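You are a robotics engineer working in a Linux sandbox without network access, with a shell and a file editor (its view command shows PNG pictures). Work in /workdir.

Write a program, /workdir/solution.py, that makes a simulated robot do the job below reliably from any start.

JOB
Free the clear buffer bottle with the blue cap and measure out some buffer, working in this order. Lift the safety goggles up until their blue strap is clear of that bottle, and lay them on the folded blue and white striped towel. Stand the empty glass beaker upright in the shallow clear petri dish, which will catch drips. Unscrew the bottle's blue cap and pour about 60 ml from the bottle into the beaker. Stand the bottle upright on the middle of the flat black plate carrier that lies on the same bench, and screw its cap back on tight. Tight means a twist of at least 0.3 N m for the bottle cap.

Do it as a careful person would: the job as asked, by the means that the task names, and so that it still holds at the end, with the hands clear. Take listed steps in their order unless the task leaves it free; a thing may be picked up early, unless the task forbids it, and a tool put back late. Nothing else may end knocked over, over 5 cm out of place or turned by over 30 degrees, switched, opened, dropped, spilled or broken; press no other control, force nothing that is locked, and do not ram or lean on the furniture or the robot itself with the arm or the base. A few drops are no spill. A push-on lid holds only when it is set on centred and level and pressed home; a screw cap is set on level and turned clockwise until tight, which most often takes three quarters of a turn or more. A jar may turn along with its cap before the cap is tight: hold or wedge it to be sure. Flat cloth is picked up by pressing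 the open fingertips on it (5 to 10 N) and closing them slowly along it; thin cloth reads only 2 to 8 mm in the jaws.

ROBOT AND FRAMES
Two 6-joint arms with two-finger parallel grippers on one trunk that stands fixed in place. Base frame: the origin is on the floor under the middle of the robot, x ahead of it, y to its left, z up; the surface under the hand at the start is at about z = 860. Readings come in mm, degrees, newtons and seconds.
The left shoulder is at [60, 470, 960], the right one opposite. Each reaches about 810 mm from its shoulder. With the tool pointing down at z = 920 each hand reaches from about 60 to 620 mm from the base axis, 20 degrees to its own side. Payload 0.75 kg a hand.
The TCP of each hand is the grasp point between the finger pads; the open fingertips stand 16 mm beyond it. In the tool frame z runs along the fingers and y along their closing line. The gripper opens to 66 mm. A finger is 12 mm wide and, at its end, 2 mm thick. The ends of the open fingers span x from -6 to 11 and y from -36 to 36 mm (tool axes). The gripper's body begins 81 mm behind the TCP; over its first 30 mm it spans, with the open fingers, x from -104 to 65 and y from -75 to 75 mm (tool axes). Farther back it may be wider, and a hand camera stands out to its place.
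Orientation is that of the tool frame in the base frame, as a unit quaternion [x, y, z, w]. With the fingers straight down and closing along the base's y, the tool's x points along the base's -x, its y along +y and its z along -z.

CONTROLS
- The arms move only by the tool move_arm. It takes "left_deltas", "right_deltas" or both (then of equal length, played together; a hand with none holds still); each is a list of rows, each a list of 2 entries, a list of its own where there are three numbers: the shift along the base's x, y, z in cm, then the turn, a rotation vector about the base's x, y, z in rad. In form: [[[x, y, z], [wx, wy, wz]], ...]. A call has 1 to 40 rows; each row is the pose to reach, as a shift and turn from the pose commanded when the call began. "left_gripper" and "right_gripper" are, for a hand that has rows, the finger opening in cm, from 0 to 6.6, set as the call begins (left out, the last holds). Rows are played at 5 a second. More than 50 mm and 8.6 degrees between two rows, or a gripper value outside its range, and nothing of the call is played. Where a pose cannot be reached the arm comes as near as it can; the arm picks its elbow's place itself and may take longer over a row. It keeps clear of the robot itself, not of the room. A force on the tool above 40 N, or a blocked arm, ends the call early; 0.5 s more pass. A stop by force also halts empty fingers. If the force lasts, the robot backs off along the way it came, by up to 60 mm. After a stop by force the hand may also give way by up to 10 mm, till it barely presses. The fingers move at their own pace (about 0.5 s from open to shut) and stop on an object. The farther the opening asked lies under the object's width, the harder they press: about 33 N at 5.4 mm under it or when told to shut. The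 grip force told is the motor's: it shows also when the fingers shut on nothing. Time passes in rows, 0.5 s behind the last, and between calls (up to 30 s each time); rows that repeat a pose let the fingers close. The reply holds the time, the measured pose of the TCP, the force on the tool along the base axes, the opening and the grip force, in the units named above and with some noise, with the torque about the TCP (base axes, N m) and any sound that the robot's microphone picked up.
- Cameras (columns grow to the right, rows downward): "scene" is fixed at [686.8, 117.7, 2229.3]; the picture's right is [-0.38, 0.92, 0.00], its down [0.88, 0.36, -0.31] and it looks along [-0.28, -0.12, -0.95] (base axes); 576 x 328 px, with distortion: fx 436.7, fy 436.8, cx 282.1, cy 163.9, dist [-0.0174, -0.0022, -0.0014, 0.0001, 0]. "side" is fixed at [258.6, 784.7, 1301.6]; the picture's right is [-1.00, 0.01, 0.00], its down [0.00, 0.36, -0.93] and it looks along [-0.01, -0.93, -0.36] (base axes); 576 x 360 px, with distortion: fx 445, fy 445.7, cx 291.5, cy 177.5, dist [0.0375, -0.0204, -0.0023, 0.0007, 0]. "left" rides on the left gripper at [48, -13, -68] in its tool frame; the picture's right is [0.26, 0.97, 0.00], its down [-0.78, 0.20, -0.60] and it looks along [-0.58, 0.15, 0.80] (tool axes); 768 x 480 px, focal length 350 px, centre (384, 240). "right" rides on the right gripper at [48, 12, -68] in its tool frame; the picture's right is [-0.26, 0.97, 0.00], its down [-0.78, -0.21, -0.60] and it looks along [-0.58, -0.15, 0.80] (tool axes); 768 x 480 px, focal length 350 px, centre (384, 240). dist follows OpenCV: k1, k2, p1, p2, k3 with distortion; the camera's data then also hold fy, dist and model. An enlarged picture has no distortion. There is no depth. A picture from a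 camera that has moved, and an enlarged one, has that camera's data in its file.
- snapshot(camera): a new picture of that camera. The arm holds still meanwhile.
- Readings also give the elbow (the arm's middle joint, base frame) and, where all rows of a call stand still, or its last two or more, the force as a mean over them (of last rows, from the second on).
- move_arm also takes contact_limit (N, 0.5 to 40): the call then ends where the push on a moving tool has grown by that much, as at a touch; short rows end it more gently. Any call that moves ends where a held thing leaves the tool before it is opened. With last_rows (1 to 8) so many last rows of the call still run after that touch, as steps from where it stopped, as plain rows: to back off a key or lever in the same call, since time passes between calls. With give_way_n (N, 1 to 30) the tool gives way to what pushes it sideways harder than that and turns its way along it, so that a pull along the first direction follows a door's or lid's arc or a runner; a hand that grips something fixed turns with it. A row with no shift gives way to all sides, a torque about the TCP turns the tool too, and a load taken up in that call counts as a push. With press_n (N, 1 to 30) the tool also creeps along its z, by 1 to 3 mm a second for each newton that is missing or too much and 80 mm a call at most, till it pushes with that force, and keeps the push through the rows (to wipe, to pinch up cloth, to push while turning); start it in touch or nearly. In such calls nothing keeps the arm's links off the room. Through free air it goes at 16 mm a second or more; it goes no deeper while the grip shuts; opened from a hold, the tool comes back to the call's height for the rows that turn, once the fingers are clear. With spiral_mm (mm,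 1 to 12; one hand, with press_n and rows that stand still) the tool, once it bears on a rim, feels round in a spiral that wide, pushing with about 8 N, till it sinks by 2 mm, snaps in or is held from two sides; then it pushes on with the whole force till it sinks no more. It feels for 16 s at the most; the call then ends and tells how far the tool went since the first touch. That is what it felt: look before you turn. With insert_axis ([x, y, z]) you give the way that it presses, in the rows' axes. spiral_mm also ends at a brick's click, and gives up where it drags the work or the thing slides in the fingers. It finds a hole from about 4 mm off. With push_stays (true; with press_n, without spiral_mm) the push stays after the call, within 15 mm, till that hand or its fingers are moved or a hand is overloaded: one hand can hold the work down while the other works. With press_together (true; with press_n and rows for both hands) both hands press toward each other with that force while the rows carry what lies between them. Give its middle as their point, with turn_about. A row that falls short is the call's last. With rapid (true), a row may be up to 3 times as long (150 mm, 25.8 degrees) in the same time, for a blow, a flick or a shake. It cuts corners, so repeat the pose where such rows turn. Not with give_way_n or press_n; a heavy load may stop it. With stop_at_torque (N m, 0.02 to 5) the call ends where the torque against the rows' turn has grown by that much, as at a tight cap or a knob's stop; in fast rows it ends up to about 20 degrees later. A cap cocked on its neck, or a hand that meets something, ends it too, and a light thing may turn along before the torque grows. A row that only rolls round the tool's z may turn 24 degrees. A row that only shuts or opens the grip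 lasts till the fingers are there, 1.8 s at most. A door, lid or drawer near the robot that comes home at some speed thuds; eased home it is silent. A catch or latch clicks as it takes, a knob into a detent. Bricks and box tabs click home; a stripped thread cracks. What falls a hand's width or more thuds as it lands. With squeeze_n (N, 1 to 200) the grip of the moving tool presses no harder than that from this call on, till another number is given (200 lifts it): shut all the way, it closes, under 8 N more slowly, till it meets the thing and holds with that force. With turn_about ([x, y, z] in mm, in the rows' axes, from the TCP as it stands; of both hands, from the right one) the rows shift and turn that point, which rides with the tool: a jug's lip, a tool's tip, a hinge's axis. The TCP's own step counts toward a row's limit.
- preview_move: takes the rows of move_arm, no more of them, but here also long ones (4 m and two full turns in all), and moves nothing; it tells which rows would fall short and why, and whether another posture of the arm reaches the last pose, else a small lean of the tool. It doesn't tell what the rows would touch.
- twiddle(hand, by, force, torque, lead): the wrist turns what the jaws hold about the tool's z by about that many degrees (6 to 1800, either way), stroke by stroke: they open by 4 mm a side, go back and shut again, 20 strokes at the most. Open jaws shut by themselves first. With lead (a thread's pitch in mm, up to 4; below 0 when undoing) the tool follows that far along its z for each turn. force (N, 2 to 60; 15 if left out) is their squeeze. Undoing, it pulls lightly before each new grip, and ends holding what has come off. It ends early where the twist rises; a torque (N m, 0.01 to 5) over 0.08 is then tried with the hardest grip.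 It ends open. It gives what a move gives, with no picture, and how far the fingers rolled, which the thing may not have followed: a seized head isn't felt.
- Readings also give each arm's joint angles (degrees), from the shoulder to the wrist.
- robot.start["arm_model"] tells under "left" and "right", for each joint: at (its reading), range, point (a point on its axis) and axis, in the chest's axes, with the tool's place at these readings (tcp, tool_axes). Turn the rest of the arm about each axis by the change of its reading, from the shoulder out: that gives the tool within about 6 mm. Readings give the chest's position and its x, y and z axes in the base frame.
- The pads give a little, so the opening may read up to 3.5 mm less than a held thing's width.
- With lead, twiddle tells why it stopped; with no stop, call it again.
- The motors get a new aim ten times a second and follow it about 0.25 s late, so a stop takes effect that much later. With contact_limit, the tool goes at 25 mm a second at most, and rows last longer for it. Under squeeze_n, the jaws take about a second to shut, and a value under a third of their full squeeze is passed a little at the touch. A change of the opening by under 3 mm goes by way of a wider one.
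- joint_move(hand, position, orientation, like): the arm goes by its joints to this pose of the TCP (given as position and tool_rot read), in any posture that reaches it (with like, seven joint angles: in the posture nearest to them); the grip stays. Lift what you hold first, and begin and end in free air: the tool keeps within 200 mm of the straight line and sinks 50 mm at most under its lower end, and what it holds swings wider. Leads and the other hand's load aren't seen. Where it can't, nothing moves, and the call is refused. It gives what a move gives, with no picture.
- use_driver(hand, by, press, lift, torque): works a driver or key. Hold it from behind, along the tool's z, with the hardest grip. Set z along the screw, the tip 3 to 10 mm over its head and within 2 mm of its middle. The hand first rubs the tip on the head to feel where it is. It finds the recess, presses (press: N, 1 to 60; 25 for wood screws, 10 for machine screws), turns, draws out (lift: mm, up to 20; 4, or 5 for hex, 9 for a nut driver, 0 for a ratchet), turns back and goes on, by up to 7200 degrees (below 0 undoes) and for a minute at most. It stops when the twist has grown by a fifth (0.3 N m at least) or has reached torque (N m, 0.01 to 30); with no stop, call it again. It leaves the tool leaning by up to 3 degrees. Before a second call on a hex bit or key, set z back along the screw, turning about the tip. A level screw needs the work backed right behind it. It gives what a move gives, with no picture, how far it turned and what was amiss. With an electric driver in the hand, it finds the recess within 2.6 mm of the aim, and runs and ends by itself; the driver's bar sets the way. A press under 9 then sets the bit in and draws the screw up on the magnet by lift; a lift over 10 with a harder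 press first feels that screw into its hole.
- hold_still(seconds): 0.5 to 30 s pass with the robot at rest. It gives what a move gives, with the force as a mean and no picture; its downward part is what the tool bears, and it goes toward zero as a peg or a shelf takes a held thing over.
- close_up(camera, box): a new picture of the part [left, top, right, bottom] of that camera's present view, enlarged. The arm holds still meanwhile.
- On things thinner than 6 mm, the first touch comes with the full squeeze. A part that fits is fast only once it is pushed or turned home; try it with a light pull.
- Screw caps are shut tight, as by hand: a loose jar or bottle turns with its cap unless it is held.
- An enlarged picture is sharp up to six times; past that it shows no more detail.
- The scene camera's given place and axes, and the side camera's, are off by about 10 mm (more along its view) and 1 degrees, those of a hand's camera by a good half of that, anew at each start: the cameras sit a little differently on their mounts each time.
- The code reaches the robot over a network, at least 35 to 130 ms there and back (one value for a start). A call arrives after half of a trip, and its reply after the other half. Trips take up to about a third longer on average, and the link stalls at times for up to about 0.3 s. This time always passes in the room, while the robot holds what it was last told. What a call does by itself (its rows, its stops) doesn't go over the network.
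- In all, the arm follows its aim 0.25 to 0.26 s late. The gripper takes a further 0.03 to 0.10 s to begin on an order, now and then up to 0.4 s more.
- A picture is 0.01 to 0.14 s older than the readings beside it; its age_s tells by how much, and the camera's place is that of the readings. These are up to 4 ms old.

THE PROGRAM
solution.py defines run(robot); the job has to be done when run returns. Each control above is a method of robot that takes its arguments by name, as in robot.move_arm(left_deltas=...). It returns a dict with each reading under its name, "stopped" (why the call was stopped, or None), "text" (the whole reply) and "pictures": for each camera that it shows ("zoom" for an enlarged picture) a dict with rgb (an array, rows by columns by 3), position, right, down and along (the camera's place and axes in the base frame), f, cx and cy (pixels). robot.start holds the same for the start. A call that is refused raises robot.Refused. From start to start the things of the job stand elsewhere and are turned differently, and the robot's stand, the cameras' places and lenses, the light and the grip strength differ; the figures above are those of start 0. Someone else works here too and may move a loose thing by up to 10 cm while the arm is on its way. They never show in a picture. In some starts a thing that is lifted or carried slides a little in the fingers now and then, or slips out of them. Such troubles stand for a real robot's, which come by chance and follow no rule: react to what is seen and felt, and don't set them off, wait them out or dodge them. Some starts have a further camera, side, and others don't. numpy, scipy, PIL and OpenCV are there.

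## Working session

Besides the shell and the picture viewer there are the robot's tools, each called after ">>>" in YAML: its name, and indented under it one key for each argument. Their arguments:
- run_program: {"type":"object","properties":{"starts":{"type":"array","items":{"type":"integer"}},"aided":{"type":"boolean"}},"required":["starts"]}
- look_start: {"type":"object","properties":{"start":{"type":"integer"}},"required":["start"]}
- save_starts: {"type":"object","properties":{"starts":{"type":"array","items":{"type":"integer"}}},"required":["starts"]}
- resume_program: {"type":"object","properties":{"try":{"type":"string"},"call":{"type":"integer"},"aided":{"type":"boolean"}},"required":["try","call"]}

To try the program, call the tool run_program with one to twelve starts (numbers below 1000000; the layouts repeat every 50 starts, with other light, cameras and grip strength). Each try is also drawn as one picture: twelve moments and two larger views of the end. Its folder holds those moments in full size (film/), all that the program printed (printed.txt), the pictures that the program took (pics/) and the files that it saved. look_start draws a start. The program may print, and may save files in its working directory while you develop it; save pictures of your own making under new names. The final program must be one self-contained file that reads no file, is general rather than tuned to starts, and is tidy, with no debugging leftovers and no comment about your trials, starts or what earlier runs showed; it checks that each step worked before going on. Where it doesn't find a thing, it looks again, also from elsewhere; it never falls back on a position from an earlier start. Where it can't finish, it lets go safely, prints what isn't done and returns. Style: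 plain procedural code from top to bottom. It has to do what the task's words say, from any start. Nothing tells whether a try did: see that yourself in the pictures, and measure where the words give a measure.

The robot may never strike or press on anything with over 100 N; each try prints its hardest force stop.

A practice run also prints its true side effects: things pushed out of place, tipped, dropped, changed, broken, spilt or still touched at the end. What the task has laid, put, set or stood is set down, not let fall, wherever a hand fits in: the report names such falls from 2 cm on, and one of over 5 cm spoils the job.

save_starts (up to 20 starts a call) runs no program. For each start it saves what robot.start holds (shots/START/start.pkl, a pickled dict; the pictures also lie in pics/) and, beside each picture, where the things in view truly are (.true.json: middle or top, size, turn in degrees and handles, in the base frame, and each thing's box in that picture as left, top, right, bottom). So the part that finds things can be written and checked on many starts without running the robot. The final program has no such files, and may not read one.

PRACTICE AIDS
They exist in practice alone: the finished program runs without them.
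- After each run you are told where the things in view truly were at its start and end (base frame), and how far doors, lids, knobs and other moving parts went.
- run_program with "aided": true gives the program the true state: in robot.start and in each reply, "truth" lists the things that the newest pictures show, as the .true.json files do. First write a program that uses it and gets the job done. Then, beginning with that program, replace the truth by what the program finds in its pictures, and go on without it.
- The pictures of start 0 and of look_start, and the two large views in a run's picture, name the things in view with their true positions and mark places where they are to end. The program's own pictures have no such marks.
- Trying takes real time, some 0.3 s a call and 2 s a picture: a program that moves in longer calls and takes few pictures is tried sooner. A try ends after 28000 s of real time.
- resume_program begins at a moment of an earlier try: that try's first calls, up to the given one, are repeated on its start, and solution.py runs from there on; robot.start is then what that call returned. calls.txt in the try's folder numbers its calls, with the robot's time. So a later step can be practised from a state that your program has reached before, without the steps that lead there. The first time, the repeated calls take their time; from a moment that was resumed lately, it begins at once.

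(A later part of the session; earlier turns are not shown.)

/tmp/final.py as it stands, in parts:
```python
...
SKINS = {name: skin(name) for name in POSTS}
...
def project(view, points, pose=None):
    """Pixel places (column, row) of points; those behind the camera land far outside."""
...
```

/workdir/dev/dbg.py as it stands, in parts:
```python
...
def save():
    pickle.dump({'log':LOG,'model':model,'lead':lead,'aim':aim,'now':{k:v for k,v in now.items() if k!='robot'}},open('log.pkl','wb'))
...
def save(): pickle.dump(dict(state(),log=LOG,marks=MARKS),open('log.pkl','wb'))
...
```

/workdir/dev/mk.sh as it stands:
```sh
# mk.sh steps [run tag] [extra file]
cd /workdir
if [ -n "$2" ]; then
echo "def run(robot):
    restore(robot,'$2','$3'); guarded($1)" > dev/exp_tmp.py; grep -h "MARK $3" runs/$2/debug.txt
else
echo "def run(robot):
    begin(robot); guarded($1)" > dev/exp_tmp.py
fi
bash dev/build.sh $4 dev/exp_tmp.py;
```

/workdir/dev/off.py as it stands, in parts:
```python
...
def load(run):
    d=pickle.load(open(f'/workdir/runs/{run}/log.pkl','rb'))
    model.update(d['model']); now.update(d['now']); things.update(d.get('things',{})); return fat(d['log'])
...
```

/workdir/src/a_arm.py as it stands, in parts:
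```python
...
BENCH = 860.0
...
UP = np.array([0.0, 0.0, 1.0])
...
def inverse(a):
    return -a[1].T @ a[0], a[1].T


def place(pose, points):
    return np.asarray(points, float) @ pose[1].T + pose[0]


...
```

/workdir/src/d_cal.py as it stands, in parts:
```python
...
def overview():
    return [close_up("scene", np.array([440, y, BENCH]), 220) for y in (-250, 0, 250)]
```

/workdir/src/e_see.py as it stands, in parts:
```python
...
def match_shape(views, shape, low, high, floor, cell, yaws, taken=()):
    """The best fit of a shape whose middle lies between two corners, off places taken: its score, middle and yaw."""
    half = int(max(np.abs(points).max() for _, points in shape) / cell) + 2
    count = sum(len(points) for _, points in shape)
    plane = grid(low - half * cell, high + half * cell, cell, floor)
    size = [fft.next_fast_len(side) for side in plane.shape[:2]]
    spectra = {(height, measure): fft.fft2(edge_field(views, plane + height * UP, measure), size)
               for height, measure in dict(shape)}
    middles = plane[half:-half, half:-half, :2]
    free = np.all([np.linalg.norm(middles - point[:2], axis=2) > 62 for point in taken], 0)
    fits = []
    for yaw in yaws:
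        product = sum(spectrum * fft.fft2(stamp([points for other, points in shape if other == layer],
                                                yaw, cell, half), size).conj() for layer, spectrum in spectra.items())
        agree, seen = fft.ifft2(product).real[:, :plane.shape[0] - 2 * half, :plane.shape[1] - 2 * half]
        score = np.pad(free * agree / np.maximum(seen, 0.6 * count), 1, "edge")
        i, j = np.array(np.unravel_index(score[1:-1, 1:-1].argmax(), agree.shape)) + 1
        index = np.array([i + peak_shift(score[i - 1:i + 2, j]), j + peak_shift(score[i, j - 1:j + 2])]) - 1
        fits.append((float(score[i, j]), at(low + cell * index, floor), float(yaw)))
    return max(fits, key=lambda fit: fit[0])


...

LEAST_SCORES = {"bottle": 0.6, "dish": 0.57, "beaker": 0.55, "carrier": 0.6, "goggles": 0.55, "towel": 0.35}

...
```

View /tmp/m.png

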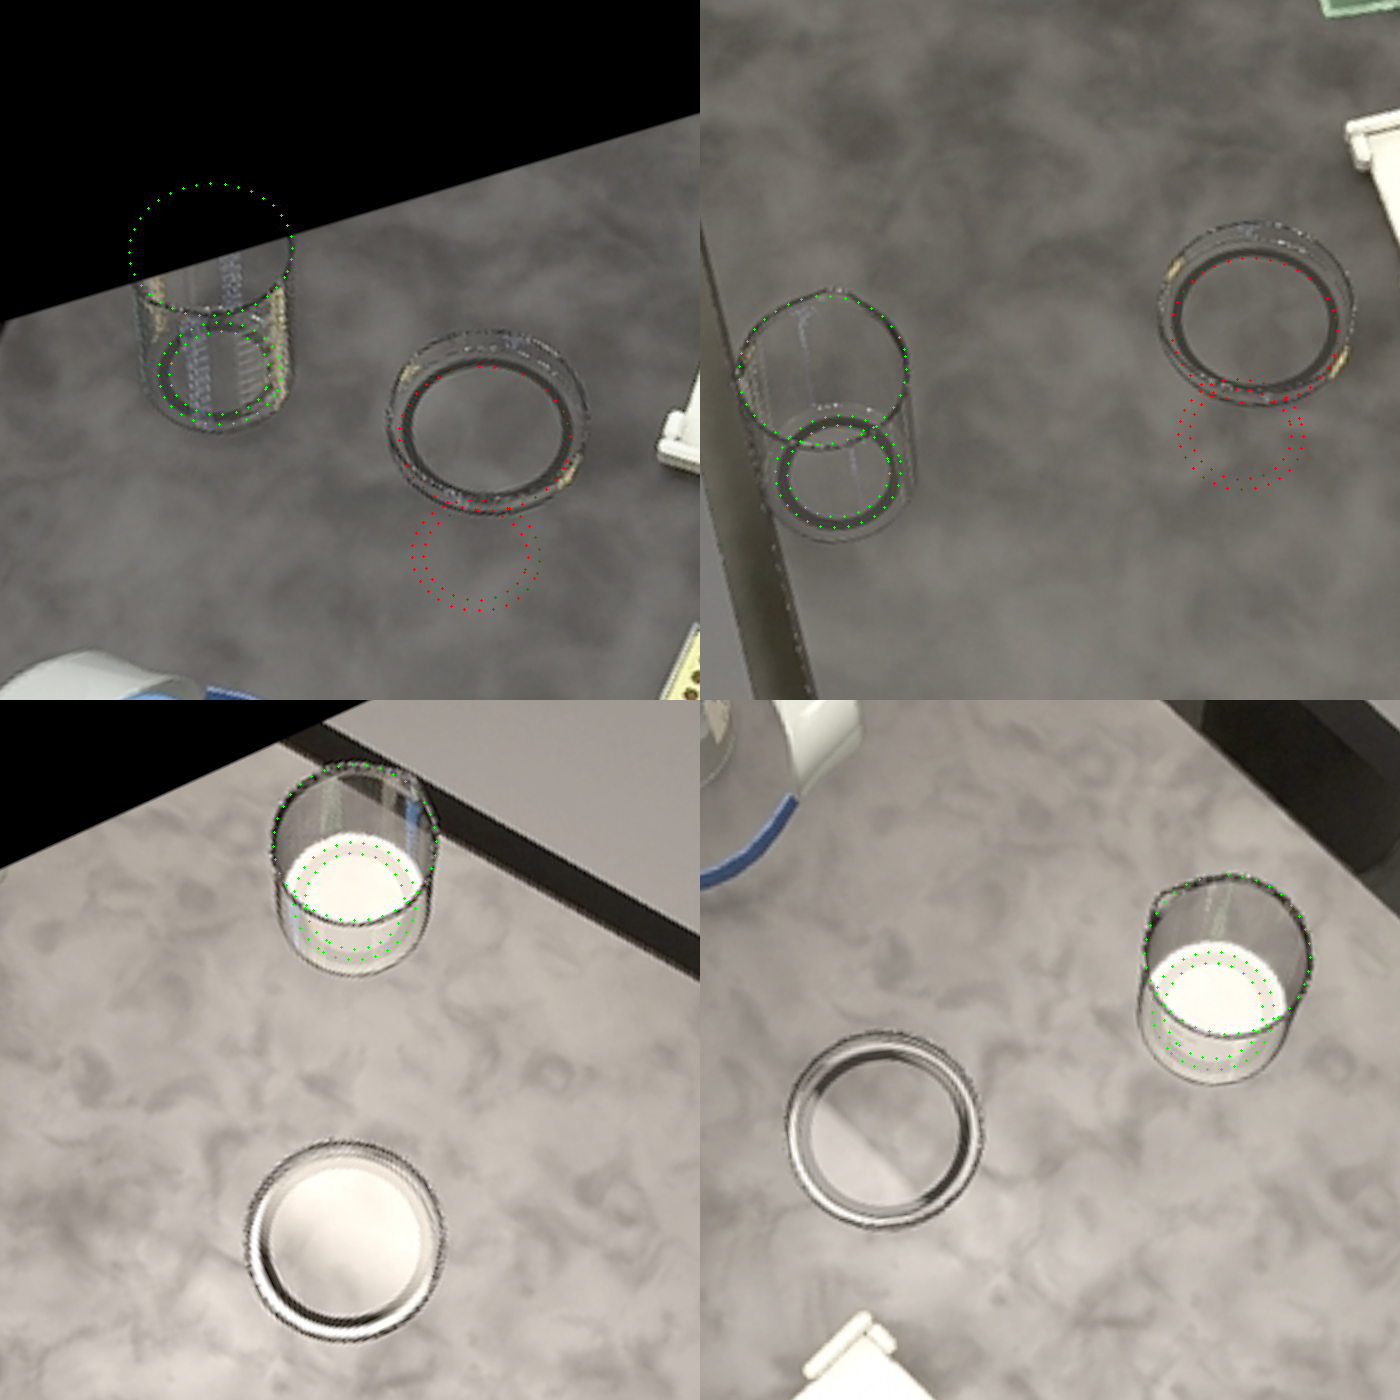

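```bash
cd /workdir && sed -i 's/axis=2) > 62 for point in taken/axis=2) > 78 for point in taken/; s/"beaker": 0.55, "carrier"/"beaker": 0.47, "carrier"/' src/e_see.py && grep -n "> 78\|LEAST_SCORES =" src/e_see.py && (timeout 550 python3 -m dev.v20 0 040,042,044,045,046,047,049,051 beaker > /tmp/a.txt 2>&1 & timeout 550 python3 -m dev.v20 1 040,042,044,045,046,047,049,051 beaker > /tmp/b.txt 2>&1; wait); cat /tmp/a.txt /tmp/b.txt | sed 's/_start/ /' | sort -k6 -n -r | head -8;  cat /tmp/a.txt /tmp/b.txt | sed 's/_start/ /' | sort -k4 -n | head -8
```

```text
90:    free = np.all([np.linalg.norm(middles - point[:2], axis=2) > 78 for point in taken], 0)
131:LEAST_SCORES = {"bottle": 0.6, "dish": 0.57, "beaker": 0.47, "carrier": 0.6, "goggles": 0.55, "towel": 0.35}
049 104 beaker 0.59 / 0.35 (dish 169)
044 62 beaker 0.60 / 0.35 (beaker 383)
049 127 beaker 0.52 / 0.34 (dish 352)
047 136 beaker 0.75 / 0.34 (carrier 254)
045 63 beaker 0.64 / 0.34 (towel 118)
042 62 beaker 0.60 / 0.34 (beaker 383)
040 62 beaker 0.60 / 0.34 (beaker 382)
046 65 beaker 0.68 / 0.33 (towel 274)
049 127 beaker 0.52 / 0.34 (dish 352)
051 214 beaker 0.53 / 0.30 (dish 397)
049 122 beaker 0.57 / 0.27 (carrier 222)
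042 126 beaker 0.58 / 0.25 (carrier 61)
044 126 beaker 0.58 / 0.25 (carrier 61)
044 80 beaker 0.59 / 0.29 (dish 112)
047 88 beaker 0.59 / 0.24 (towel 448)
049 104 beaker 0.59 / 0.35 (dish 169)
```

```bash
cd /workdir && sed -i 's/"beaker": 0.47, "carrier"/"beaker": 0.45, "carrier"/' src/e_see.py && cat > dev/v22.py <<'E'
from dev.off import *
import os
rows={}
for run in sorted(glob.glob('/workdir/runs/0[45]*')):
    try: d=pickle.load(open(run+'/log.pkl','rb'))['marks']['prepare']
    except Exception: continue
    v=d['now']['whole','scene']; H,W=v['rgb'].shape[:2]; out=[]
    for n,z in (('beaker',47),('dish',7),('towel',16),('carrier',24),('goggles',37)):
        p=d['things'][n][0]+z*UP; px=project(v,p); dep=place(inverse(v['pose']),p)[2]
        out.append((round(min(px[0],W-px[0],px[1],H-px[1])*dep/v['f']),n,round(min(px[0],W-px[0],px[1],H-px[1]))))
    rows[run.split('start')[1]]=sorted(out)[0],(W,H)
for k,v in sorted(rows.items(),key=lambda kv:kv[1])[:10]: print(k,v)
print(len(rows))
E
python3 -m dev.v22; ls shots | wc -l
```

```text
109 ((62, 'beaker', 28), (576, 328))
71 ((97, 'dish', 41), (576, 328))
80 ((100, 'dish', 44), (576, 328))
221 ((103, 'dish', 43), (576, 328))
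219 ((107, 'dish', 47), (576, 328))
200 ((107, 'dish', 50), (576, 328))
59 ((115, 'dish', 50), (576, 328))
73 ((122, 'beaker', 53), (576, 328))
131 ((138, 'beaker', 66), (576, 328))
56 ((140, 'carrier', 61), (576, 328))
59
40
```

```bash
cd /workdir && cat > dev/v23.py <<'E'
from dev.off import *
cams={}; pts=[]
for run in sorted(glob.glob('/workdir/runs/0[45]*')):
    try: d=pickle.load(open(run+'/log.pkl','rb'))['marks']['prepare']
    except Exception: continue
    cams[run.split('start')[1]]={k:(v if k!='rgb' else v[...,:0]) for k,v in d['now']['whole','scene'].items() if k!='clear'}
    pts+=[(n,place(d['things'][n],SKINS[n])) for n in d['things']]
def boxes(v,cs,radius):
    H,W=v['rgb'].shape[:2]
    for c in cs:
        c=np.array(c+(BENCH,)); depth=place(inverse(v['pose']),c)[2]
        half=np.clip(radius*v['f']/depth,H/12,H/2)*np.array([W/H,1]); m=np.clip(project(v,c),half,[W,H]-half)
        yield m-half,m+half
for cs,r in (([(440,y) for y in (-250,0,250)],220),([(420,y) for y in (-290,0,290)],220),([(410,y) for y in (-300,0,300)],230),([(420,y) for y in (-345,-115,115,345)],220),([(x,y) for x in (320,540) for y in (-270,0,270)],220)):
    bad=0;n=0;W={}
    for v in cams.values():
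        B=list(boxes(v,cs,r)); H,Wd=v['rgb'].shape[:2]
        for name,P in pts:
            px=project(v,P); ins=((px>0)&(px<[Wd,H])).all(1)
            cov=np.any([((px>a+2)&(px<b-2)).all(1) for a,b in B],0)
            ins&=((px>3)&(px<[Wd-3,H-3])).all(1)
            n+=1
            if (ins&~cov).mean()>0.05: bad+=1; W[name]=W.get(name,0)+1
    print(cs,r,bad,n,W)
E
python3 -m dev.v23
```

```text
[(440, -250), (440, 0), (440, 250)] 220 1170 27612 {'beaker': 306, 'carrier': 461, 'towel': 401, 'dish': 2}
[(420, -290), (420, 0), (420, 290)] 220 864 27612 {'beaker': 86, 'carrier': 725, 'towel': 53}
[(410, -300), (410, 0), (410, 300)] 230 688 27612 {'beaker': 37, 'carrier': 651}
[(420, -345), (420, -115), (420, 115), (420, 345)] 220 599 27612 {'carrier': 539, 'beaker': 42, 'towel': 18}
[(320, -270), (320, 0), (320, 270), (540, -270), (540, 0), (540, 270)] 220 0 27612 {}
```

```bash
cd /workdir && sed -i 's/^for cs,r in .*/for cs,r in (([(400,-300),(400,0),(400,300),(560,-150)],230),([(380,-300),(380,0),(380,300),(560,-150),(560,150)],220),([(340,-260),(340,0),(340,280),(540,-170),(500,200)],220),([(340,-220),(340,250),(540,-170),(480,150)],230)):/' dev/v23.py && python3 -m dev.v23
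```

```text
[(400, -300), (400, 0), (400, 300), (560, -150)] 230 55 27612 {'carrier': 35, 'beaker': 20}
[(380, -300), (380, 0), (380, 300), (560, -150), (560, 150)] 220 70 27612 {'carrier': 58, 'beaker': 12}
[(340, -260), (340, 0), (340, 280), (540, -170), (500, 200)] 220 89 27612 {'carrier': 79, 'towel': 6, 'dish': 4}
[(340, -220), (340, 250), (540, -170), (480, 150)] 230 85 27612 {'carrier': 64, 'beaker': 3, 'towel': 12, 'dish': 6}
```

```bash
cd /workdir && python3 - <<'E'
from dev.ed import Ed
e=Ed('src/d_cal.py')
e.rep('''np.array([440, y, BENCH]), 220) for y in (-250, 0, 250)]''','''np.array([x, y, BENCH]), 220) for x in (320, 540) for y in (-270, 0, 270)]''')
e.save()
E
bash dev/mk.sh "*[s for s,_ in STEPS]"
```

```text
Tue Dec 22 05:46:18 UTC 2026
```

>>> run_program:
  starts: [202,206,208,211,212,215,217,218,220,223]
  aided: true

```text
start 202: the program ran to its end; ended at 681 s after 341 calls; force stops 0; side effects: none; picture: runs/052_start202/film.png
truly, at the start (base frame, mm): safety goggles middle [365.0, 50.0, 897.0], turned -90.0 degrees; blotting towel top [285.0, -250.0, 876.0], turned -109.0 degrees; lab beaker middle [292.0, 248.0, 907.0], turned -101.0 degrees; petri dish top [429.0, 298.0, 864.0], turned 71.0 degrees; buffer bottle middle [375.0, 50.0, 934.0], turned -90.0 degrees; bench carrier top [555.0, -46.0, 884.0], turned -68.0 degrees; bottle cap middle [375.0, 50.0, 1003.0], turned -90.0 degrees; petri dish middle [429.0, 298.0, 867.0], turned 71.0 degrees; blotting towel middle [285.0, -250.0, 868.0], turned -109.0 degrees; teaching block middle [550.0, -610.0, 877.0], turned -82.0 degrees; plate lid middle [570.0, 170.0, 872.0], turned -6.0 degrees; microplate middle [570.0, 170.0, 867.0], turned -6.0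 degrees; bench plate reader open key middle [671.0, -278.0, 1042.0], slid to -0.0 (shut 0.0, open 3.0); plate nest middle [570.0, 360.0, 872.0], turned -90.0 degrees
truly, at the end (base frame, mm): safety goggles middle [280.0, -249.0, 914.0], turned -50.0 degrees; blotting towel top [285.0, -250.0, 876.0], turned -109.0 degrees; lab beaker middle [429.0, 299.0, 911.0], turned -83.0 degrees; petri dish top [429.0, 297.0, 864.0], turned 71.0 degrees; buffer bottle middle [560.0, -41.0, 958.0], turned -102.0 degrees; bench carrier top [555.0, -46.0, 884.0], turned -68.0 degrees
truly, parts that move: bench plate reader open key slides from 0 (shut) to 3 (open) mm: -0 at the start, -0 to -0 on the way, -0 at the end; barcode scan key slides from 0 (shut) to 3 (open) mm: -0 at the start, -0 to -0 on the way, -0 at the end; dispenser wash key slides from 0 (shut) to 3 (open) mm: -0 at the start, -0 to -0 on the way, -0 at the end; bench plate reader read key slides from 0 (shut) to 3 (open) mm: -0 at the start, -0 to -0 on the way, -0 at the end; bench plate reader tray slides from 0 (shut) to 190 (open) mm: 0 at the start, 0 to 0 on the way, 0 at the end; incubator door turns from 0 (shut) to 115 (open) degrees: 0 at the start, 0 to 0 on the way, 0 at the end
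The beaker holds about 64 ml.

start 206: the program ran to its end; ended at 765 s after 392 calls; force stops 0; side effects: none; picture: runs/052_start206/film.png
truly, at the start (base frame, mm): safety goggles middle [365.0, 50.0, 897.0], turned -90.0 degrees; blotting towel top [282.0, -201.0, 876.0], turned -76.0 degrees; lab beaker middle [323.0, 333.0, 907.0], turned 80.0 degrees; petri dish top [407.0, 211.0, 864.0], turned 55.0 degrees; buffer bottle middle [375.0, 50.0, 934.0], turned -90.0 degrees; bench carrier top [582.0, -52.0, 884.0], turned 122.0 degrees; bottle cap middle [375.0, 50.0, 1003.0], turned -90.0 degrees; petri dish middle [407.0, 211.0, 867.0], turned 55.0 degrees; blotting towel middle [282.0, -201.0, 868.0], turned -76.0 degrees; teaching block middle [550.0, -610.0, 877.0], turned -82.0 degrees; plate lid middle [570.0, 170.0, 872.0], turned -6.0 degrees; microplate middle [570.0, 170.0, 867.0], turned -6.0 degrees; bench plate reader open key middle [671.0, -278.0, 1042.0], slid to -0.0 (shut 0.0, open 3.0); plate nest middle [570.0, 360.0, 872.0], turned -90.0 degrees; incubator door middle [728.0, -527.0, 1034.0], turned to 0.0 degrees (shut 0.0, open 115.0)
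truly, at the end (base frame, mm): safety goggles middle [277.0, -194.0, 914.0], turned -65.0 degrees; blotting towel top [282.0, -201.0, 876.0], turned -76.0 degrees; lab beaker middle [407.0, 204.0, 911.0], turned 67.0 degrees; petri dish top [408.0, 211.0, 864.0], turned 54.0 degrees; buffer bottle middle [574.0, -54.0, 958.0], turned -112.0 degrees; bench carrier top [574.0, -55.0, 884.0], turned 123.0 degrees
truly, parts that move: bench plate reader open key slides from 0 (shut) to 3 (open) mm: -0 at the start, -0 to -0 on the way, -0 at the end; incubator door turns from 0 (shut) to 115 (open) degrees: 0 at the start, 0 to 0 on the way, 0 at the end; barcode scan key slides from 0 (shut) to 3 (open) mm: -0 at the start, -0 to -0 on the way, -0 at the end; dispenser wash key slides from 0 (shut) to 3 (open) mm: -0 at the start, -0 to -0 on the way, -0 at the end; bench plate reader read key slides from 0 (shut) to 3 (open) mm: -0 at the start, -0 to -0 on the way, -0 at the end; bench plate reader tray slides from 0 (shut) to 190 (open) mm: 0 at the start, 0 to 0 on the way, 0 at the end; dispenser fill key slides from 0 (shut) to 3 (open) mm: -0 at the start, -0 to -0 on the way, -0 at the end
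The beaker holds about 58 ml.

start 208: the program ran to its end; ended at 742 s after 358 calls; force stops 0; side effects: none; picture: runs/052_start208/film.png
truly, at the start (base frame, mm): safety goggles middle [365.0, 50.0, 897.0], turned -90.0 degrees; blotting towel top [333.0, -191.0, 876.0], turned -12.0 degrees; lab beaker middle [343.0, 349.0, 907.0], turned 89.0 degrees; petri dish top [446.0, 233.0, 864.0], turned 89.0 degrees; buffer bottle middle [375.0, 50.0, 934.0], turned -90.0 degrees; bench carrier top [570.0, -138.0, 884.0], turned 90.0 degrees; bottle cap middle [375.0, 50.0, 1003.0], turned -90.0 degrees; petri dish middle [446.0, 233.0, 867.0], turned 89.0 degrees; blotting towel middle [333.0, -191.0, 868.0], turned -12.0 degrees; teaching block middle [550.0, -610.0, 877.0], turned -82.0 degrees; plate lid middle [570.0, 170.0, 872.0], turned -6.0 degrees; microplate middle [570.0, 170.0, 867.0], turned -6.0 degrees; bench plate reader open key middle [671.0, -278.0, 1042.0], slid to -0.0 (shut 0.0, open 3.0); plate nest middle [570.0, 360.0, 872.0], turned -90.0 degrees; incubator door middle [728.0, -527.0, 1034.0], turned to 0.0 degrees (shut 0.0, open 115.0)
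truly, at the end (base frame, mm): safety goggles middle [334.0, -190.0, 914.0], turned -78.0 degrees; blotting towel top [333.0, -191.0, 876.0], turned -13.0 degrees; lab beaker middle [445.0, 231.0, 911.0], turned 81.0 degrees; petri dish top [446.0, 233.0, 864.0], turned 89.0 degrees; buffer bottle middle [569.0, -126.0, 958.0], turned -102.0 degrees; bench carrier top [568.0, -129.0, 884.0], turned 88.0 degrees
truly, parts that move: bench plate reader open key slides from 0 (shut) to 3 (open) mm: -0 at the start, -0 to -0 on the way, -0 at the end; incubator door turns from 0 (shut) to 115 (open) degrees: 0 at the start, 0 to 0 on the way, 0 at the end; barcode scan key slides from 0 (shut) to 3 (open) mm: -0 at the start, -0 to -0 on the way, -0 at the end; dispenser wash key slides from 0 (shut) to 3 (open) mm: -0 at the start, -0 to -0 on the way, -0 at the end; bench plate reader read key slides from 0 (shut) to 3 (open) mm: -0 at the start, -0 to -0 on the way, -0 at the end; bench plate reader tray slides from 0 (shut) to 190 (open) mm: 0 at the start, 0 to 0 on the way, 0 at the end; dispenser fill key slides from 0 (shut) to 3 (open) mm: -0 at the start, -0 to -0 on the way, -0 at the end
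The beaker holds about 63 ml.

start 211: the program ran to its end; ended at 715 s after 359 calls; force stops 0; side effects: none; picture: runs/052_start211/film.png
truly, at the start (base frame, mm): safety goggles middle [365.0, 50.0, 897.0], turned -90.0 degrees; blotting towel top [273.0, -197.0, 876.0], turned 108.0 degrees; lab beaker middle [240.0, 218.0, 907.0], turned -49.0 degrees; petri dish top [404.0, 237.0, 864.0], turned 151.0 degrees; buffer bottle middle [375.0, 50.0, 934.0], turned -90.0 degrees; bench carrier top [567.0, -35.0, 884.0], turned -89.0 degrees; bottle cap middle [375.0, 50.0, 1003.0], turned -90.0 degrees; petri dish middle [404.0, 237.0, 867.0], turned 151.0 degrees; blotting towel middle [273.0, -197.0, 868.0], turned 108.0 degrees; teaching block middle [550.0, -610.0, 877.0], turned -82.0 degrees; plate lid middle [570.0, 170.0, 872.0], turned -6.0 degrees; microplate middle [570.0, 170.0, 867.0], turned -6.0 degrees; plate nest middle [570.0, 360.0, 872.0], turned -90.0 degrees; bench plate reader open key middle [671.0, -278.0, 1042.0], slid to -0.0 (shut 0.0, open 3.0); incubator door middle [728.0, -527.0, 1034.0], turned to 0.0 degrees (shut 0.0, open 115.0)
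truly, at the end (base frame, mm): safety goggles middle [283.0, -177.0, 914.0], turned -95.0 degrees; blotting towel top [274.0, -197.0, 876.0], turned 108.0 degrees; lab beaker middle [402.0, 236.0, 911.0], turned -26.0 degrees; petri dish top [404.0, 237.0, 864.0], turned 151.0 degrees; buffer bottle middle [547.0, -48.0, 958.0], turned -100.0 degrees; bench carrier top [548.0, -46.0, 884.0], turned -88.0 degrees
truly, parts that move: bench plate reader open key slides from 0 (shut) to 3 (open) mm: -0 at the start, -0 to -0 on the way, -0 at the end; incubator door turns from 0 (shut) to 115 (open) degrees: 0 at the start, 0 to 0 on the way, 0 at the end; barcode scan key slides from 0 (shut) to 3 (open) mm: -0 at the start, -0 to -0 on the way, -0 at the end; dispenser wash key slides from 0 (shut) to 3 (open) mm: -0 at the start, -0 to -0 on the way, -0 at the end; bench plate reader read key slides from 0 (shut) to 3 (open) mm: -0 at the start, -0 to -0 on the way, -0 at the end; bench plate reader tray slides from 0 (shut) to 190 (open) mm: 0 at the start, 0 to 0 on the way, 0 at the end; dispenser fill key slides from 0 (shut) to 3 (open) mm: -0 at the start, -0 to -0 on the way, -0 at the end; incubator heat key slides from 0 (shut) to 3 (open) mm: -0 at the start, -0 to -0 on the way, -0 at the end
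The beaker holds about 59 ml.

start 212: the program ran to its end; ended at 719 s after 365 calls; force stops 0; side effects: none; picture: runs/052_start212/film.png
truly, at the start (base frame, mm): safety goggles middle [365.0, -50.0, 897.0], turned -90.0 degrees; blotting towel top [318.0, -363.0, 876.0], turned 162.0 degrees; lab beaker middle [397.0, 233.0, 907.0], turned 11.0 degrees; petri dish top [447.0, 107.0, 864.0], turned -12.0 degrees; buffer bottle middle [375.0, -50.0, 934.0], turned -90.0 degrees; bench carrier top [527.0, -115.0, 884.0], turned 8.0 degrees; bottle cap middle [375.0, -50.0, 1003.0], turned -90.0 degrees; blotting towel middle [318.0, -363.0, 868.0], turned 162.0 degrees; plate carrier middle [526.0, -110.0, 875.0], turned 8.0 degrees; microplate middle [580.0, 420.0, 867.0], turned -95.0 degrees; microplate middle [590.0, 550.0, 867.0], turned -86.0 degrees; petri dish middle [447.0, 107.0, 867.0], turned -12.0 degrees; plate lid middle [550.0, 690.0, 864.0], turned -80.0 degrees; plate nest middle [570.0, 260.0, 872.0], turned -90.0 degrees
truly, at the end (base frame, mm): safety goggles middle [314.0, -356.0, 914.0], turned -44.0 degrees; blotting towel top [318.0, -363.0, 876.0], turned 162.0 degrees; lab beaker middle [445.0, 107.0, 911.0], turned 3.0 degrees; petri dish top [447.0, 107.0, 864.0], turned -12.0 degrees; buffer bottle middle [510.0, -109.0, 958.0], turned -72.0 degrees; bench carrier top [507.0, -113.0, 884.0], turned 9.0 degrees; blotting towel middle [318.0, -363.0, 868.0], turned 162.0 degrees
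truly, parts that move: dispenser wash key slides from 0 (shut) to 3 (open) mm: -0 at the start, -0 to -0 on the way, -0 at the end; barcode scan key slides from 0 (shut) to 3 (open) mm: -0 at the start, -0 to -0 on the way, -0 at the end; dispenser fill key slides from 0 (shut) to 3 (open) mm: -0 at the start, -0 to -0 on the way, -0 at the end; bench plate reader open key slides from 0 (shut) to 3 (open) mm: -0 at the start, -0 to -0 on the way, -0 at the end; bench plate reader tray slides from 0 (shut) to 190 (open) mm: 0 at the start, 0 to 0 on the way, 0 at the end; bench plate reader read key slides from 0 (shut) to 3 (open) mm: -0 at the start, -0 to -0 on the way, -0 at the end; incubator door turns from 0 (shut) to 115 (open) degrees: 0 at the start, 0 to 0 on the way, 0 at the end
The beaker holds about 63 ml.

start 215: the program ran to its end; ended at 728 s after 367 calls; force stops 0; side effects: none; picture: runs/052_start215/film.png
truly, at the start (base frame, mm): safety goggles middle [415.0, 0.0, 897.0], turned -90.0 degrees; blotting towel top [340.0, -245.0, 876.0], turned -163.0 degrees; lab beaker middle [345.0, 154.0, 907.0], turned 59.0 degrees; petri dish top [435.0, 300.0, 864.0], turned -98.0 degrees; buffer bottle middle [425.0, 0.0, 934.0], turned -90.0 degrees; bench carrier top [590.0, -176.0, 884.0], turned -164.0 degrees; bottle cap middle [425.0, 0.0, 1003.0], turned -90.0 degrees; blotting towel middle [340.0, -245.0, 868.0], turned -163.0 degrees; petri dish middle [435.0, 300.0, 867.0], turned -98.0 degrees; plate carrier middle [591.0, -181.0, 875.0], turned -164.0 degrees
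truly, at the end (base frame, mm): safety goggles middle [339.0, -238.0, 914.0], turned -77.0 degrees; blotting towel top [340.0, -245.0, 876.0], turned -163.0 degrees; lab beaker middle [435.0, 297.0, 911.0], turned 83.0 degrees; petri dish top [435.0, 300.0, 864.0], turned -98.0 degrees; buffer bottle middle [578.0, -164.0, 958.0], turned -104.0 degrees; bench carrier top [576.0, -165.0, 884.0], turned -162.0 degrees
truly, parts that move: barcode scan key slides from 0 (shut) to 3 (open) mm: -0 at the start, -0 to -0 on the way, -0 at the end; dispenser wash key slides from 0 (shut) to 3 (open) mm: -0 at the start, -0 to -0 on the way, -0 at the end; bench plate reader open key slides from 0 (shut) to 3 (open) mm: -0 at the start, -0 to -0 on the way, -0 at the end; bench plate reader read key slides from 0 (shut) to 3 (open) mm: -0 at the start, -0 to -0 on the way, -0 at the end; bench plate reader tray slides from 0 (shut) to 190 (open) mm: 0 at the start, 0 to 0 on the way, 0 at the end; incubator door turns from 0 (shut) to 115 (open) degrees: 0 at the start, 0 to 0 on the way, 0 at the end; dispenser fill key slides from 0 (shut) to 3 (open) mm: -0 at the start, -0 to -0 on the way, -0 at the end
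The beaker holds about 62 ml.

start 217: the program ran to its end; ended at 806 s after 394 calls; force stops 0; side effects: none; picture: runs/052_start217/film.png
truly, at the start (base frame, mm): safety goggles middle [365.0, 0.0, 897.0], turned -90.0 degrees; blotting towel top [287.0, -191.0, 876.0], turned 9.0 degrees; lab beaker middle [259.0, 258.0, 907.0], turned 166.0 degrees; petri dish top [408.0, 209.0, 864.0], turned 7.0 degrees; buffer bottle middle [375.0, 0.0, 934.0], turned -90.0 degrees; bench carrier top [563.0, -108.0, 884.0], turned -65.0 degrees; bottle cap middle [375.0, 0.0, 1003.0], turned -90.0 degrees; blotting towel middle [287.0, -191.0, 868.0], turned 9.0 degrees; petri dish middle [408.0, 209.0, 867.0], turned 7.0 degrees; plate carrier middle [568.0, -106.0, 875.0], turned -65.0 degrees; plate lid middle [570.0, 120.0, 872.0], turned -6.0 degrees; microplate middle [570.0, 120.0, 867.0], turned -6.0 degrees
truly, at the end (base frame, mm): safety goggles middle [286.0, -182.0, 913.0], turned -79.0 degrees; blotting towel top [287.0, -191.0, 876.0], turned 9.0 degrees; lab beaker middle [413.0, 205.0, 911.0], turned -179.0 degrees; petri dish top [408.0, 209.0, 864.0], turned 7.0 degrees; buffer bottle middle [551.0, -94.0, 958.0], turned -99.0 degrees; bench carrier top [553.0, -94.0, 884.0], turned -64.0 degrees
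truly, parts that move: barcode scan key slides from 0 (shut) to 3 (open) mm: -0 at the start, -0 to -0 on the way, -0 at the end; dispenser wash key slides from 0 (shut) to 3 (open) mm: -0 at the start, -0 to -0 on the way, -0 at the end; dispenser fill key slides from 0 (shut) to 3 (open) mm: -0 at the start, -0 to -0 on the way, -0 at the end; bench plate reader open key slides from 0 (shut) to 3 (open) mm: -0 at the start, -0 to -0 on the way, -0 at the end; bench plate reader read key slides from 0 (shut) to 3 (open) mm: -0 at the start, -0 to -0 on the way, -0 at the end; bench plate reader tray slides from 0 (shut) to 190 (open) mm: 0 at the start, 0 to 0 on the way, 0 at the end; incubator door turns from 0 (shut) to 115 (open) degrees: 0 at the start, 0 to 0 on the way, 0 at the end
move_goggles: the right hand has no good hold of the goggles
The beaker holds about 60 ml.

start 218: the program ran to its end; ended at 769 s after 387 calls; force stops 0; side effects: none; picture: runs/052_start218/film.png
truly, at the start (base frame, mm): safety goggles middle [365.0, 50.0, 897.0], turned -90.0 degrees; blotting towel top [281.0, -234.0, 876.0], turned 96.0 degrees; lab beaker middle [329.0, 368.0, 907.0], turned 140.0 degrees; petri dish top [418.0, 245.0, 864.0], turned 14.0 degrees; buffer bottle middle [375.0, 50.0, 934.0], turned -90.0 degrees; bench carrier top [539.0, -132.0, 884.0], turned 104.0 degrees; bottle cap middle [375.0, 50.0, 1003.0], turned -90.0 degrees; petri dish middle [418.0, 245.0, 867.0], turned 14.0 degrees; blotting towel middle [281.0, -234.0, 868.0], turned 96.0 degrees; teaching block middle [550.0, -610.0, 877.0], turned -82.0 degrees; plate lid middle [570.0, 170.0, 872.0], turned -6.0 degrees; microplate middle [570.0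, 170.0, 867.0], turned -6.0 degrees; bench plate reader open key middle [671.0, -278.0, 1042.0], slid to -0.0 (shut 0.0, open 3.0)
truly, at the end (base frame, mm): safety goggles middle [272.0, -239.0, 914.0], turned -59.0 degrees; blotting towel top [281.0, -234.0, 876.0], turned 96.0 degrees; lab beaker middle [421.0, 242.0, 911.0], turned 134.0 degrees; petri dish top [419.0, 245.0, 864.0], turned 14.0 degrees; buffer bottle middle [536.0, -114.0, 958.0], turned -101.0 degrees; bench carrier top [533.0, -116.0, 884.0], turned 104.0 degrees
truly, parts that move: bench plate reader open key slides from 0 (shut) to 3 (open) mm: -0 at the start, -0 to -0 on the way, -0 at the end; barcode scan key slides from 0 (shut) to 3 (open) mm: -0 at the start, -0 to -0 on the way, -0 at the end; dispenser wash key slides from 0 (shut) to 3 (open) mm: -0 at the start, -0 to -0 on the way, -0 at the end; bench plate reader read key slides from 0 (shut) to 3 (open) mm: -0 at the start, -0 to -0 on the way, -0 at the end; bench plate reader tray slides from 0 (shut) to 190 (open) mm: 0 at the start, 0 to 0 on the way, 0 at the end; dispenser fill key slides from 0 (shut) to 3 (open) mm: -0 at the start, -0 to -0 on the way, -0 at the end; incubator door turns from 0 (shut) to 115 (open) degrees: 0 at the start, 0 to 0 on the way, 0 at the end
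The beaker holds about 60 ml.

start 220: the program ran to its end; ended at 788 s after 397 calls; force stops 0; side effects: none; picture: runs/052_start220/film.png
truly, at the start (base frame, mm): safety goggles middle [415.0, 50.0, 897.0], turned -90.0 degrees; blotting towel top [366.0, -236.0, 876.0], turned -174.0 degrees; lab beaker middle [400.0, 357.0, 907.0], turned 81.0 degrees; petri dish top [443.0, 209.0, 864.0], turned -130.0 degrees; buffer bottle middle [425.0, 50.0, 934.0], turned -90.0 degrees; bench carrier top [616.0, -125.0, 884.0], turned -123.0 degrees; bottle cap middle [425.0, 50.0, 1003.0], turned -90.0 degrees; petri dish middle [443.0, 209.0, 867.0], turned -130.0 degrees; blotting towel middle [366.0, -236.0, 868.0], turned -174.0 degrees; teaching block middle [600.0, -610.0, 877.0], turned -82.0 degrees
truly, at the end (base frame, mm): safety goggles middle [362.0, -230.0, 914.0], turned -69.0 degrees; blotting towel top [366.0, -236.0, 876.0], turned -174.0 degrees; lab beaker middle [446.0, 206.0, 911.0], turned 71.0 degrees; petri dish top [443.0, 209.0, 864.0], turned -131.0 degrees; buffer bottle middle [606.0, -112.0, 958.0], turned -131.0 degrees; bench carrier top [606.0, -115.0, 884.0], turned -123.0 degrees
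truly, parts that move: barcode scan key slides from 0 (shut) to 3 (open) mm: -0 at the start, -0 to -0 on the way, -0 at the end; bench plate reader open key slides from 0 (shut) to 3 (open) mm: -0 at the start, -0 to -0 on the way, -0 at the end; bench plate reader read key slides from 0 (shut) to 3 (open) mm: -0 at the start, -0 to -0 on the way, -0 at the end; bench plate reader tray slides from 0 (shut) to 190 (open) mm: 0 at the start, 0 to 0 on the way, 0 at the end; incubator door turns from 0 (shut) to 115 (open) degrees: 0 at the start, 0 to 0 on the way, 0 at the end; dispenser wash key slides from 0 (shut) to 3 (open) mm: -0 at the start, -0 to -0 on the way, -0 at the end; dispenser fill key slides from 0 (shut) to 3 (open) mm: -0 at the start, -0 to -0 on the way, -0 at the end
The beaker holds about 62 ml.

start 223: the program ran to its end; ended at 748 s after 375 calls; force stops 0; side effects: none; picture: runs/052_start223/film.png
truly, at the start (base frame, mm): safety goggles middle [365.0, 50.0, 897.0], turned -90.0 degrees; blotting towel top [264.0, -213.0, 876.0], turned 174.0 degrees; lab beaker middle [282.0, 317.0, 907.0], turned -71.0 degrees; petri dish top [426.0, 291.0, 864.0], turned 180.0 degrees; buffer bottle middle [375.0, 50.0, 934.0], turned -90.0 degrees; bench carrier top [578.0, -49.0, 884.0], turned 79.0 degrees; bottle cap middle [375.0, 50.0, 1003.0], turned -90.0 degrees; petri dish middle [426.0, 291.0, 867.0], turned 180.0 degrees; blotting towel middle [264.0, -213.0, 868.0], turned 174.0 degrees; teaching block middle [550.0, -610.0, 877.0], turned -82.0 degrees; plate nest middle [570.0, 360.0, 872.0], turned -90.0 degrees; plate lid middle [570.0, 170.0, 872.0], turned -6.0 degrees; microplate middle [570.0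, 170.0, 867.0], turned -6.0 degrees; bench plate reader open key middle [671.0, -278.0, 1042.0], slid to -0.0 (shut 0.0, open 3.0); incubator door middle [728.0, -527.0, 1034.0], turned to 0.0 degrees (shut 0.0, open 115.0)
truly, at the end (base frame, mm): safety goggles middle [257.0, -208.0, 914.0], turned -67.0 degrees; blotting towel top [264.0, -213.0, 876.0], turned 174.0 degrees; lab beaker middle [425.0, 292.0, 911.0], turned -62.0 degrees; petri dish top [426.0, 291.0, 864.0], turned 180.0 degrees; buffer bottle middle [568.0, -53.0, 958.0], turned -100.0 degrees; bench carrier top [565.0, -51.0, 884.0], turned 81.0 degrees
truly, parts that move: bench plate reader open key slides from 0 (shut) to 3 (open) mm: -0 at the start, -0 to -0 on the way, -0 at the end; incubator door turns from 0 (shut) to 115 (open) degrees: 0 at the start, 0 to 0 on the way, 0 at the end; barcode scan key slides from 0 (shut) to 3 (open) mm: -0 at the start, -0 to -0 on the way, -0 at the end; dispenser wash key slides from 0 (shut) to 3 (open) mm: -0 at the start, -0 to -0 on the way, -0 at the end; bench plate reader read key slides from 0 (shut) to 3 (open) mm: -0 at the start, -0 to -0 on the way, -0 at the end; bench plate reader tray slides from 0 (shut) to 190 (open) mm: 0 at the start, 0 to 0 on the way, 0 at the end; dispenser fill key slides from 0 (shut) to 3 (open) mm: -0 at the start, -0 to -0 on the way, -0 at the end
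The beaker holds about 58 ml.
```

```bash
cd /workdir; for d in runs/05[12]_*; do echo "$(basename $d) $(grep -a 'screw tight' $d/debug.txt | cut -c1-130)"; done; for r in 052_start211 051_start203; do grep -a -E "goggles|over|down|towel" runs/$r/debug.txt | head -14 | tail -11| cut -c1-160; done
```

```text
051_start200 [631] screw tight 269 [0.08, -0.23, -0.23] cap-b [ 0.  0. 70.] 352 tilt 0 0 b [559.0, -82.0, 958.0] -129
051_start203 [632] screw tight 265 [-0.12, -0.36, -0.57] cap-b [-1.  0. 69.] 5 tilt 1 1 b [553.0, -78.0, 959.0] -111
051_start205 [704] screw tight 273 [0.05, -0.16, -0.2] cap-b [-1.  0. 69.] 348 tilt 1 1 b [541.0, -84.0, 959.0] -104
051_start207 [655] screw tight 283 [0.1, -0.34, -0.65] cap-b [ 0. -1. 69.] 15 tilt 1 1 b [466.0, -140.0, 959.0] -97
051_start210 [590] screw tight 274 [0.13, -0.33, -0.59] cap-b [-1.  0. 69.] 15 tilt 1 1 b [469.0, -145.0, 959.0] -109
051_start214 [921] screw tight 274 [0.27, -0.28, -0.62] cap-b [ 0.  0. 70.] 359 tilt 0 0 b [524.0, -103.0, 958.0] -102
051_start216 [628] screw tight 263 [0.26, -0.25, -0.34] cap-b [-1. -1. 69.] 18 tilt 1 1 b [496.0, -118.0, 959.0] -105
051_start219 [640] screw tight 276 [0.13, -0.21, -0.36] cap-b [-1.  0. 69.] 13 tilt 1 1 b [514.0, -112.0, 959.0] -116
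051_start221 [642] screw tight 263 [-0.03, 0.49, 1.19] cap-b [-1. -1. 70.] 3 tilt 1 1 b [525.0, -99.0, 958.0] -108
051_start225 [630] screw tight 263 [-0.11, -0.17, -0.18] cap-b [-3.  0. 69.] 14 tilt 2 2 b [505.0, -121.0, 959.0] -106
052_start202 [642] screw tight 280 [-0.05, 0.16, 0.99] cap-b [-1. -1. 69.] 357 tilt 1 1 b [550.0, -50.0, 959.0] -102
052_start206 [698] screw tight 263 [-0.28, 0.15, 0.91] cap-b [-1.  0. 70.] 351 tilt 1 1 b [547.0, -60.0, 958.0] -113
052_start208 [674] screw tight 262 [-0.15, -0.42, -0.6] cap-b [-1.  1. 70.] 347 tilt 1 1 b [554.0, -79.0, 958.0] -99
052_start211 [673] screw tight 272 [0.09, -0.34, -0.62] cap-b [ 0.  0. 70.] 345 tilt 0 0 b [544.0, -51.0, 958.0] -99
052_start212 [675] screw tight 272 [0.17, -0.36, -0.79] cap-b [ 0.  0. 70.] 336 tilt 0 0 b [502.0, -114.0, 958.0] -72
052_start215 [642] screw tight 265 [0.18, -0.29, -0.77] cap-b [-1.  0. 70.] 14 tilt 1 1 b [508.0, -121.0, 958.0] -104
052_start217 [737] screw tight 261 [-0.01, 0.12, 0.78] cap-b [-1.  1. 70.] 344 tilt 1 1 b [539.0, -82.0, 958.0] -99
052_start218 [670] screw tight 297 [-0.01, -0.53, -0.81] cap-b [ 0.  0. 70.] 356 tilt 0 0 b [532.0, -105.0, 959.0] -101
052_start220 [704] screw tight 286 [0.35, -0.2, -0.19] cap-b [-1.  0. 70.] 359 tilt 1 1 b [542.0, -66.0, 958.0] -130
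052_start223 [678] screw tight 273 [-0.09, -0.32, -0.66] cap-b [-1.  0. 69.] 347 tilt 1 1 b [546.0, -60.0, 959.0] -101
[133] take goggles 3.5 [ 0.7 -2.5 -0.6 -0.1  0.3 -0.2] true-model [8.7 5.7 2.7] tilt true 16 model 14.3
[143] SLID goggles [1. 0. 8.] tilt off -11 z 1161.0 gap 3.2
[147] SLID goggles [ 4.  1. 19.] tilt off 13 z 940.0 gap 2.4
[148] SLID goggles [ -4.  -1. -10.] tilt off 10 z 926.0 gap 2.0
[150] SLID goggles [-2. -1. -8.] tilt off 7 z 919.0 gap 2.0
[151] over [-0.5  0.   5.4  0.2 -0.1 -0. ] true-model [ 7.8 15.1 -2.3] tilt true 7 model 0.2
[153] down [ 0.6  0.6  2.7  0.2 -0.4  0. ] true-model [ 7.9 14.7 -1.3] tilt true 7 model 0.4
[163] locate goggles 0.72 [ 284.85 -179.82  876.  ] -3.0 ['scene'] true ([283.0, -177.0, 914.0], -95.0, 0)
[163] locate goggles 0.66 [ 284.58 -177.46  876.  ] 355.0 ['scene'] true ([283.0, -177.0, 914.0], -95.0, 0)
[163] locate towel 0.62 [ 274.64 -197.21  860.  ] -72.80146026611328 ['scene'] true None
[163] MARK move_goggles call 87
[102] take goggles 3.8 [-4.   0.9 -2.9 -0.1  0.1  0.4] true-model [ 7.   4.3 -0.6] tilt true 15 model 14.3
[114] SLID goggles [2. 1. 6.] tilt off -7 z 1164.0 gap 3.5
[122] SLID goggles [-3. -1. -3.] tilt off 8 z 918.0 gap 3.3
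[122] over [ 0.1  0.7  5.   0.2 -0.1  0. ] true-model [ 8.1  6.  -0. ] tilt true 8 model 0.2
[124] down [ 0.   1.   2.3  0.2 -0.3  0.2] true-model [ 8.4  5.8 -0.2] tilt true 8 model 0.3
[133] locate goggles 0.82 [ 346.25 -127.64  876.  ] 340.0 ['scene'] true ([345.0, -129.0, 914.0], -111.0, 1)
[133] locate goggles 0.66 [ 346.19 -127.27  876.  ] 340.0 ['scene'] true ([345.0, -129.0, 914.0], -111.0, 1)
[133] locate towel 0.68 [ 335.8 -139.6  860. ] -63.43495178222657 ['scene'] true None
[133] MARK move_goggles call 81
[158] over [-0.2  0.   3.8  0.  -0.   0.3] true-model [-1.4 -3.   0.7] tilt true 2 model 0.0
[159] down [-0.4 -0.1 -0.6  0.1  0.3  0.1] true-model [-1.8 -2.9  1.1] tilt true 2 model 0.3
```

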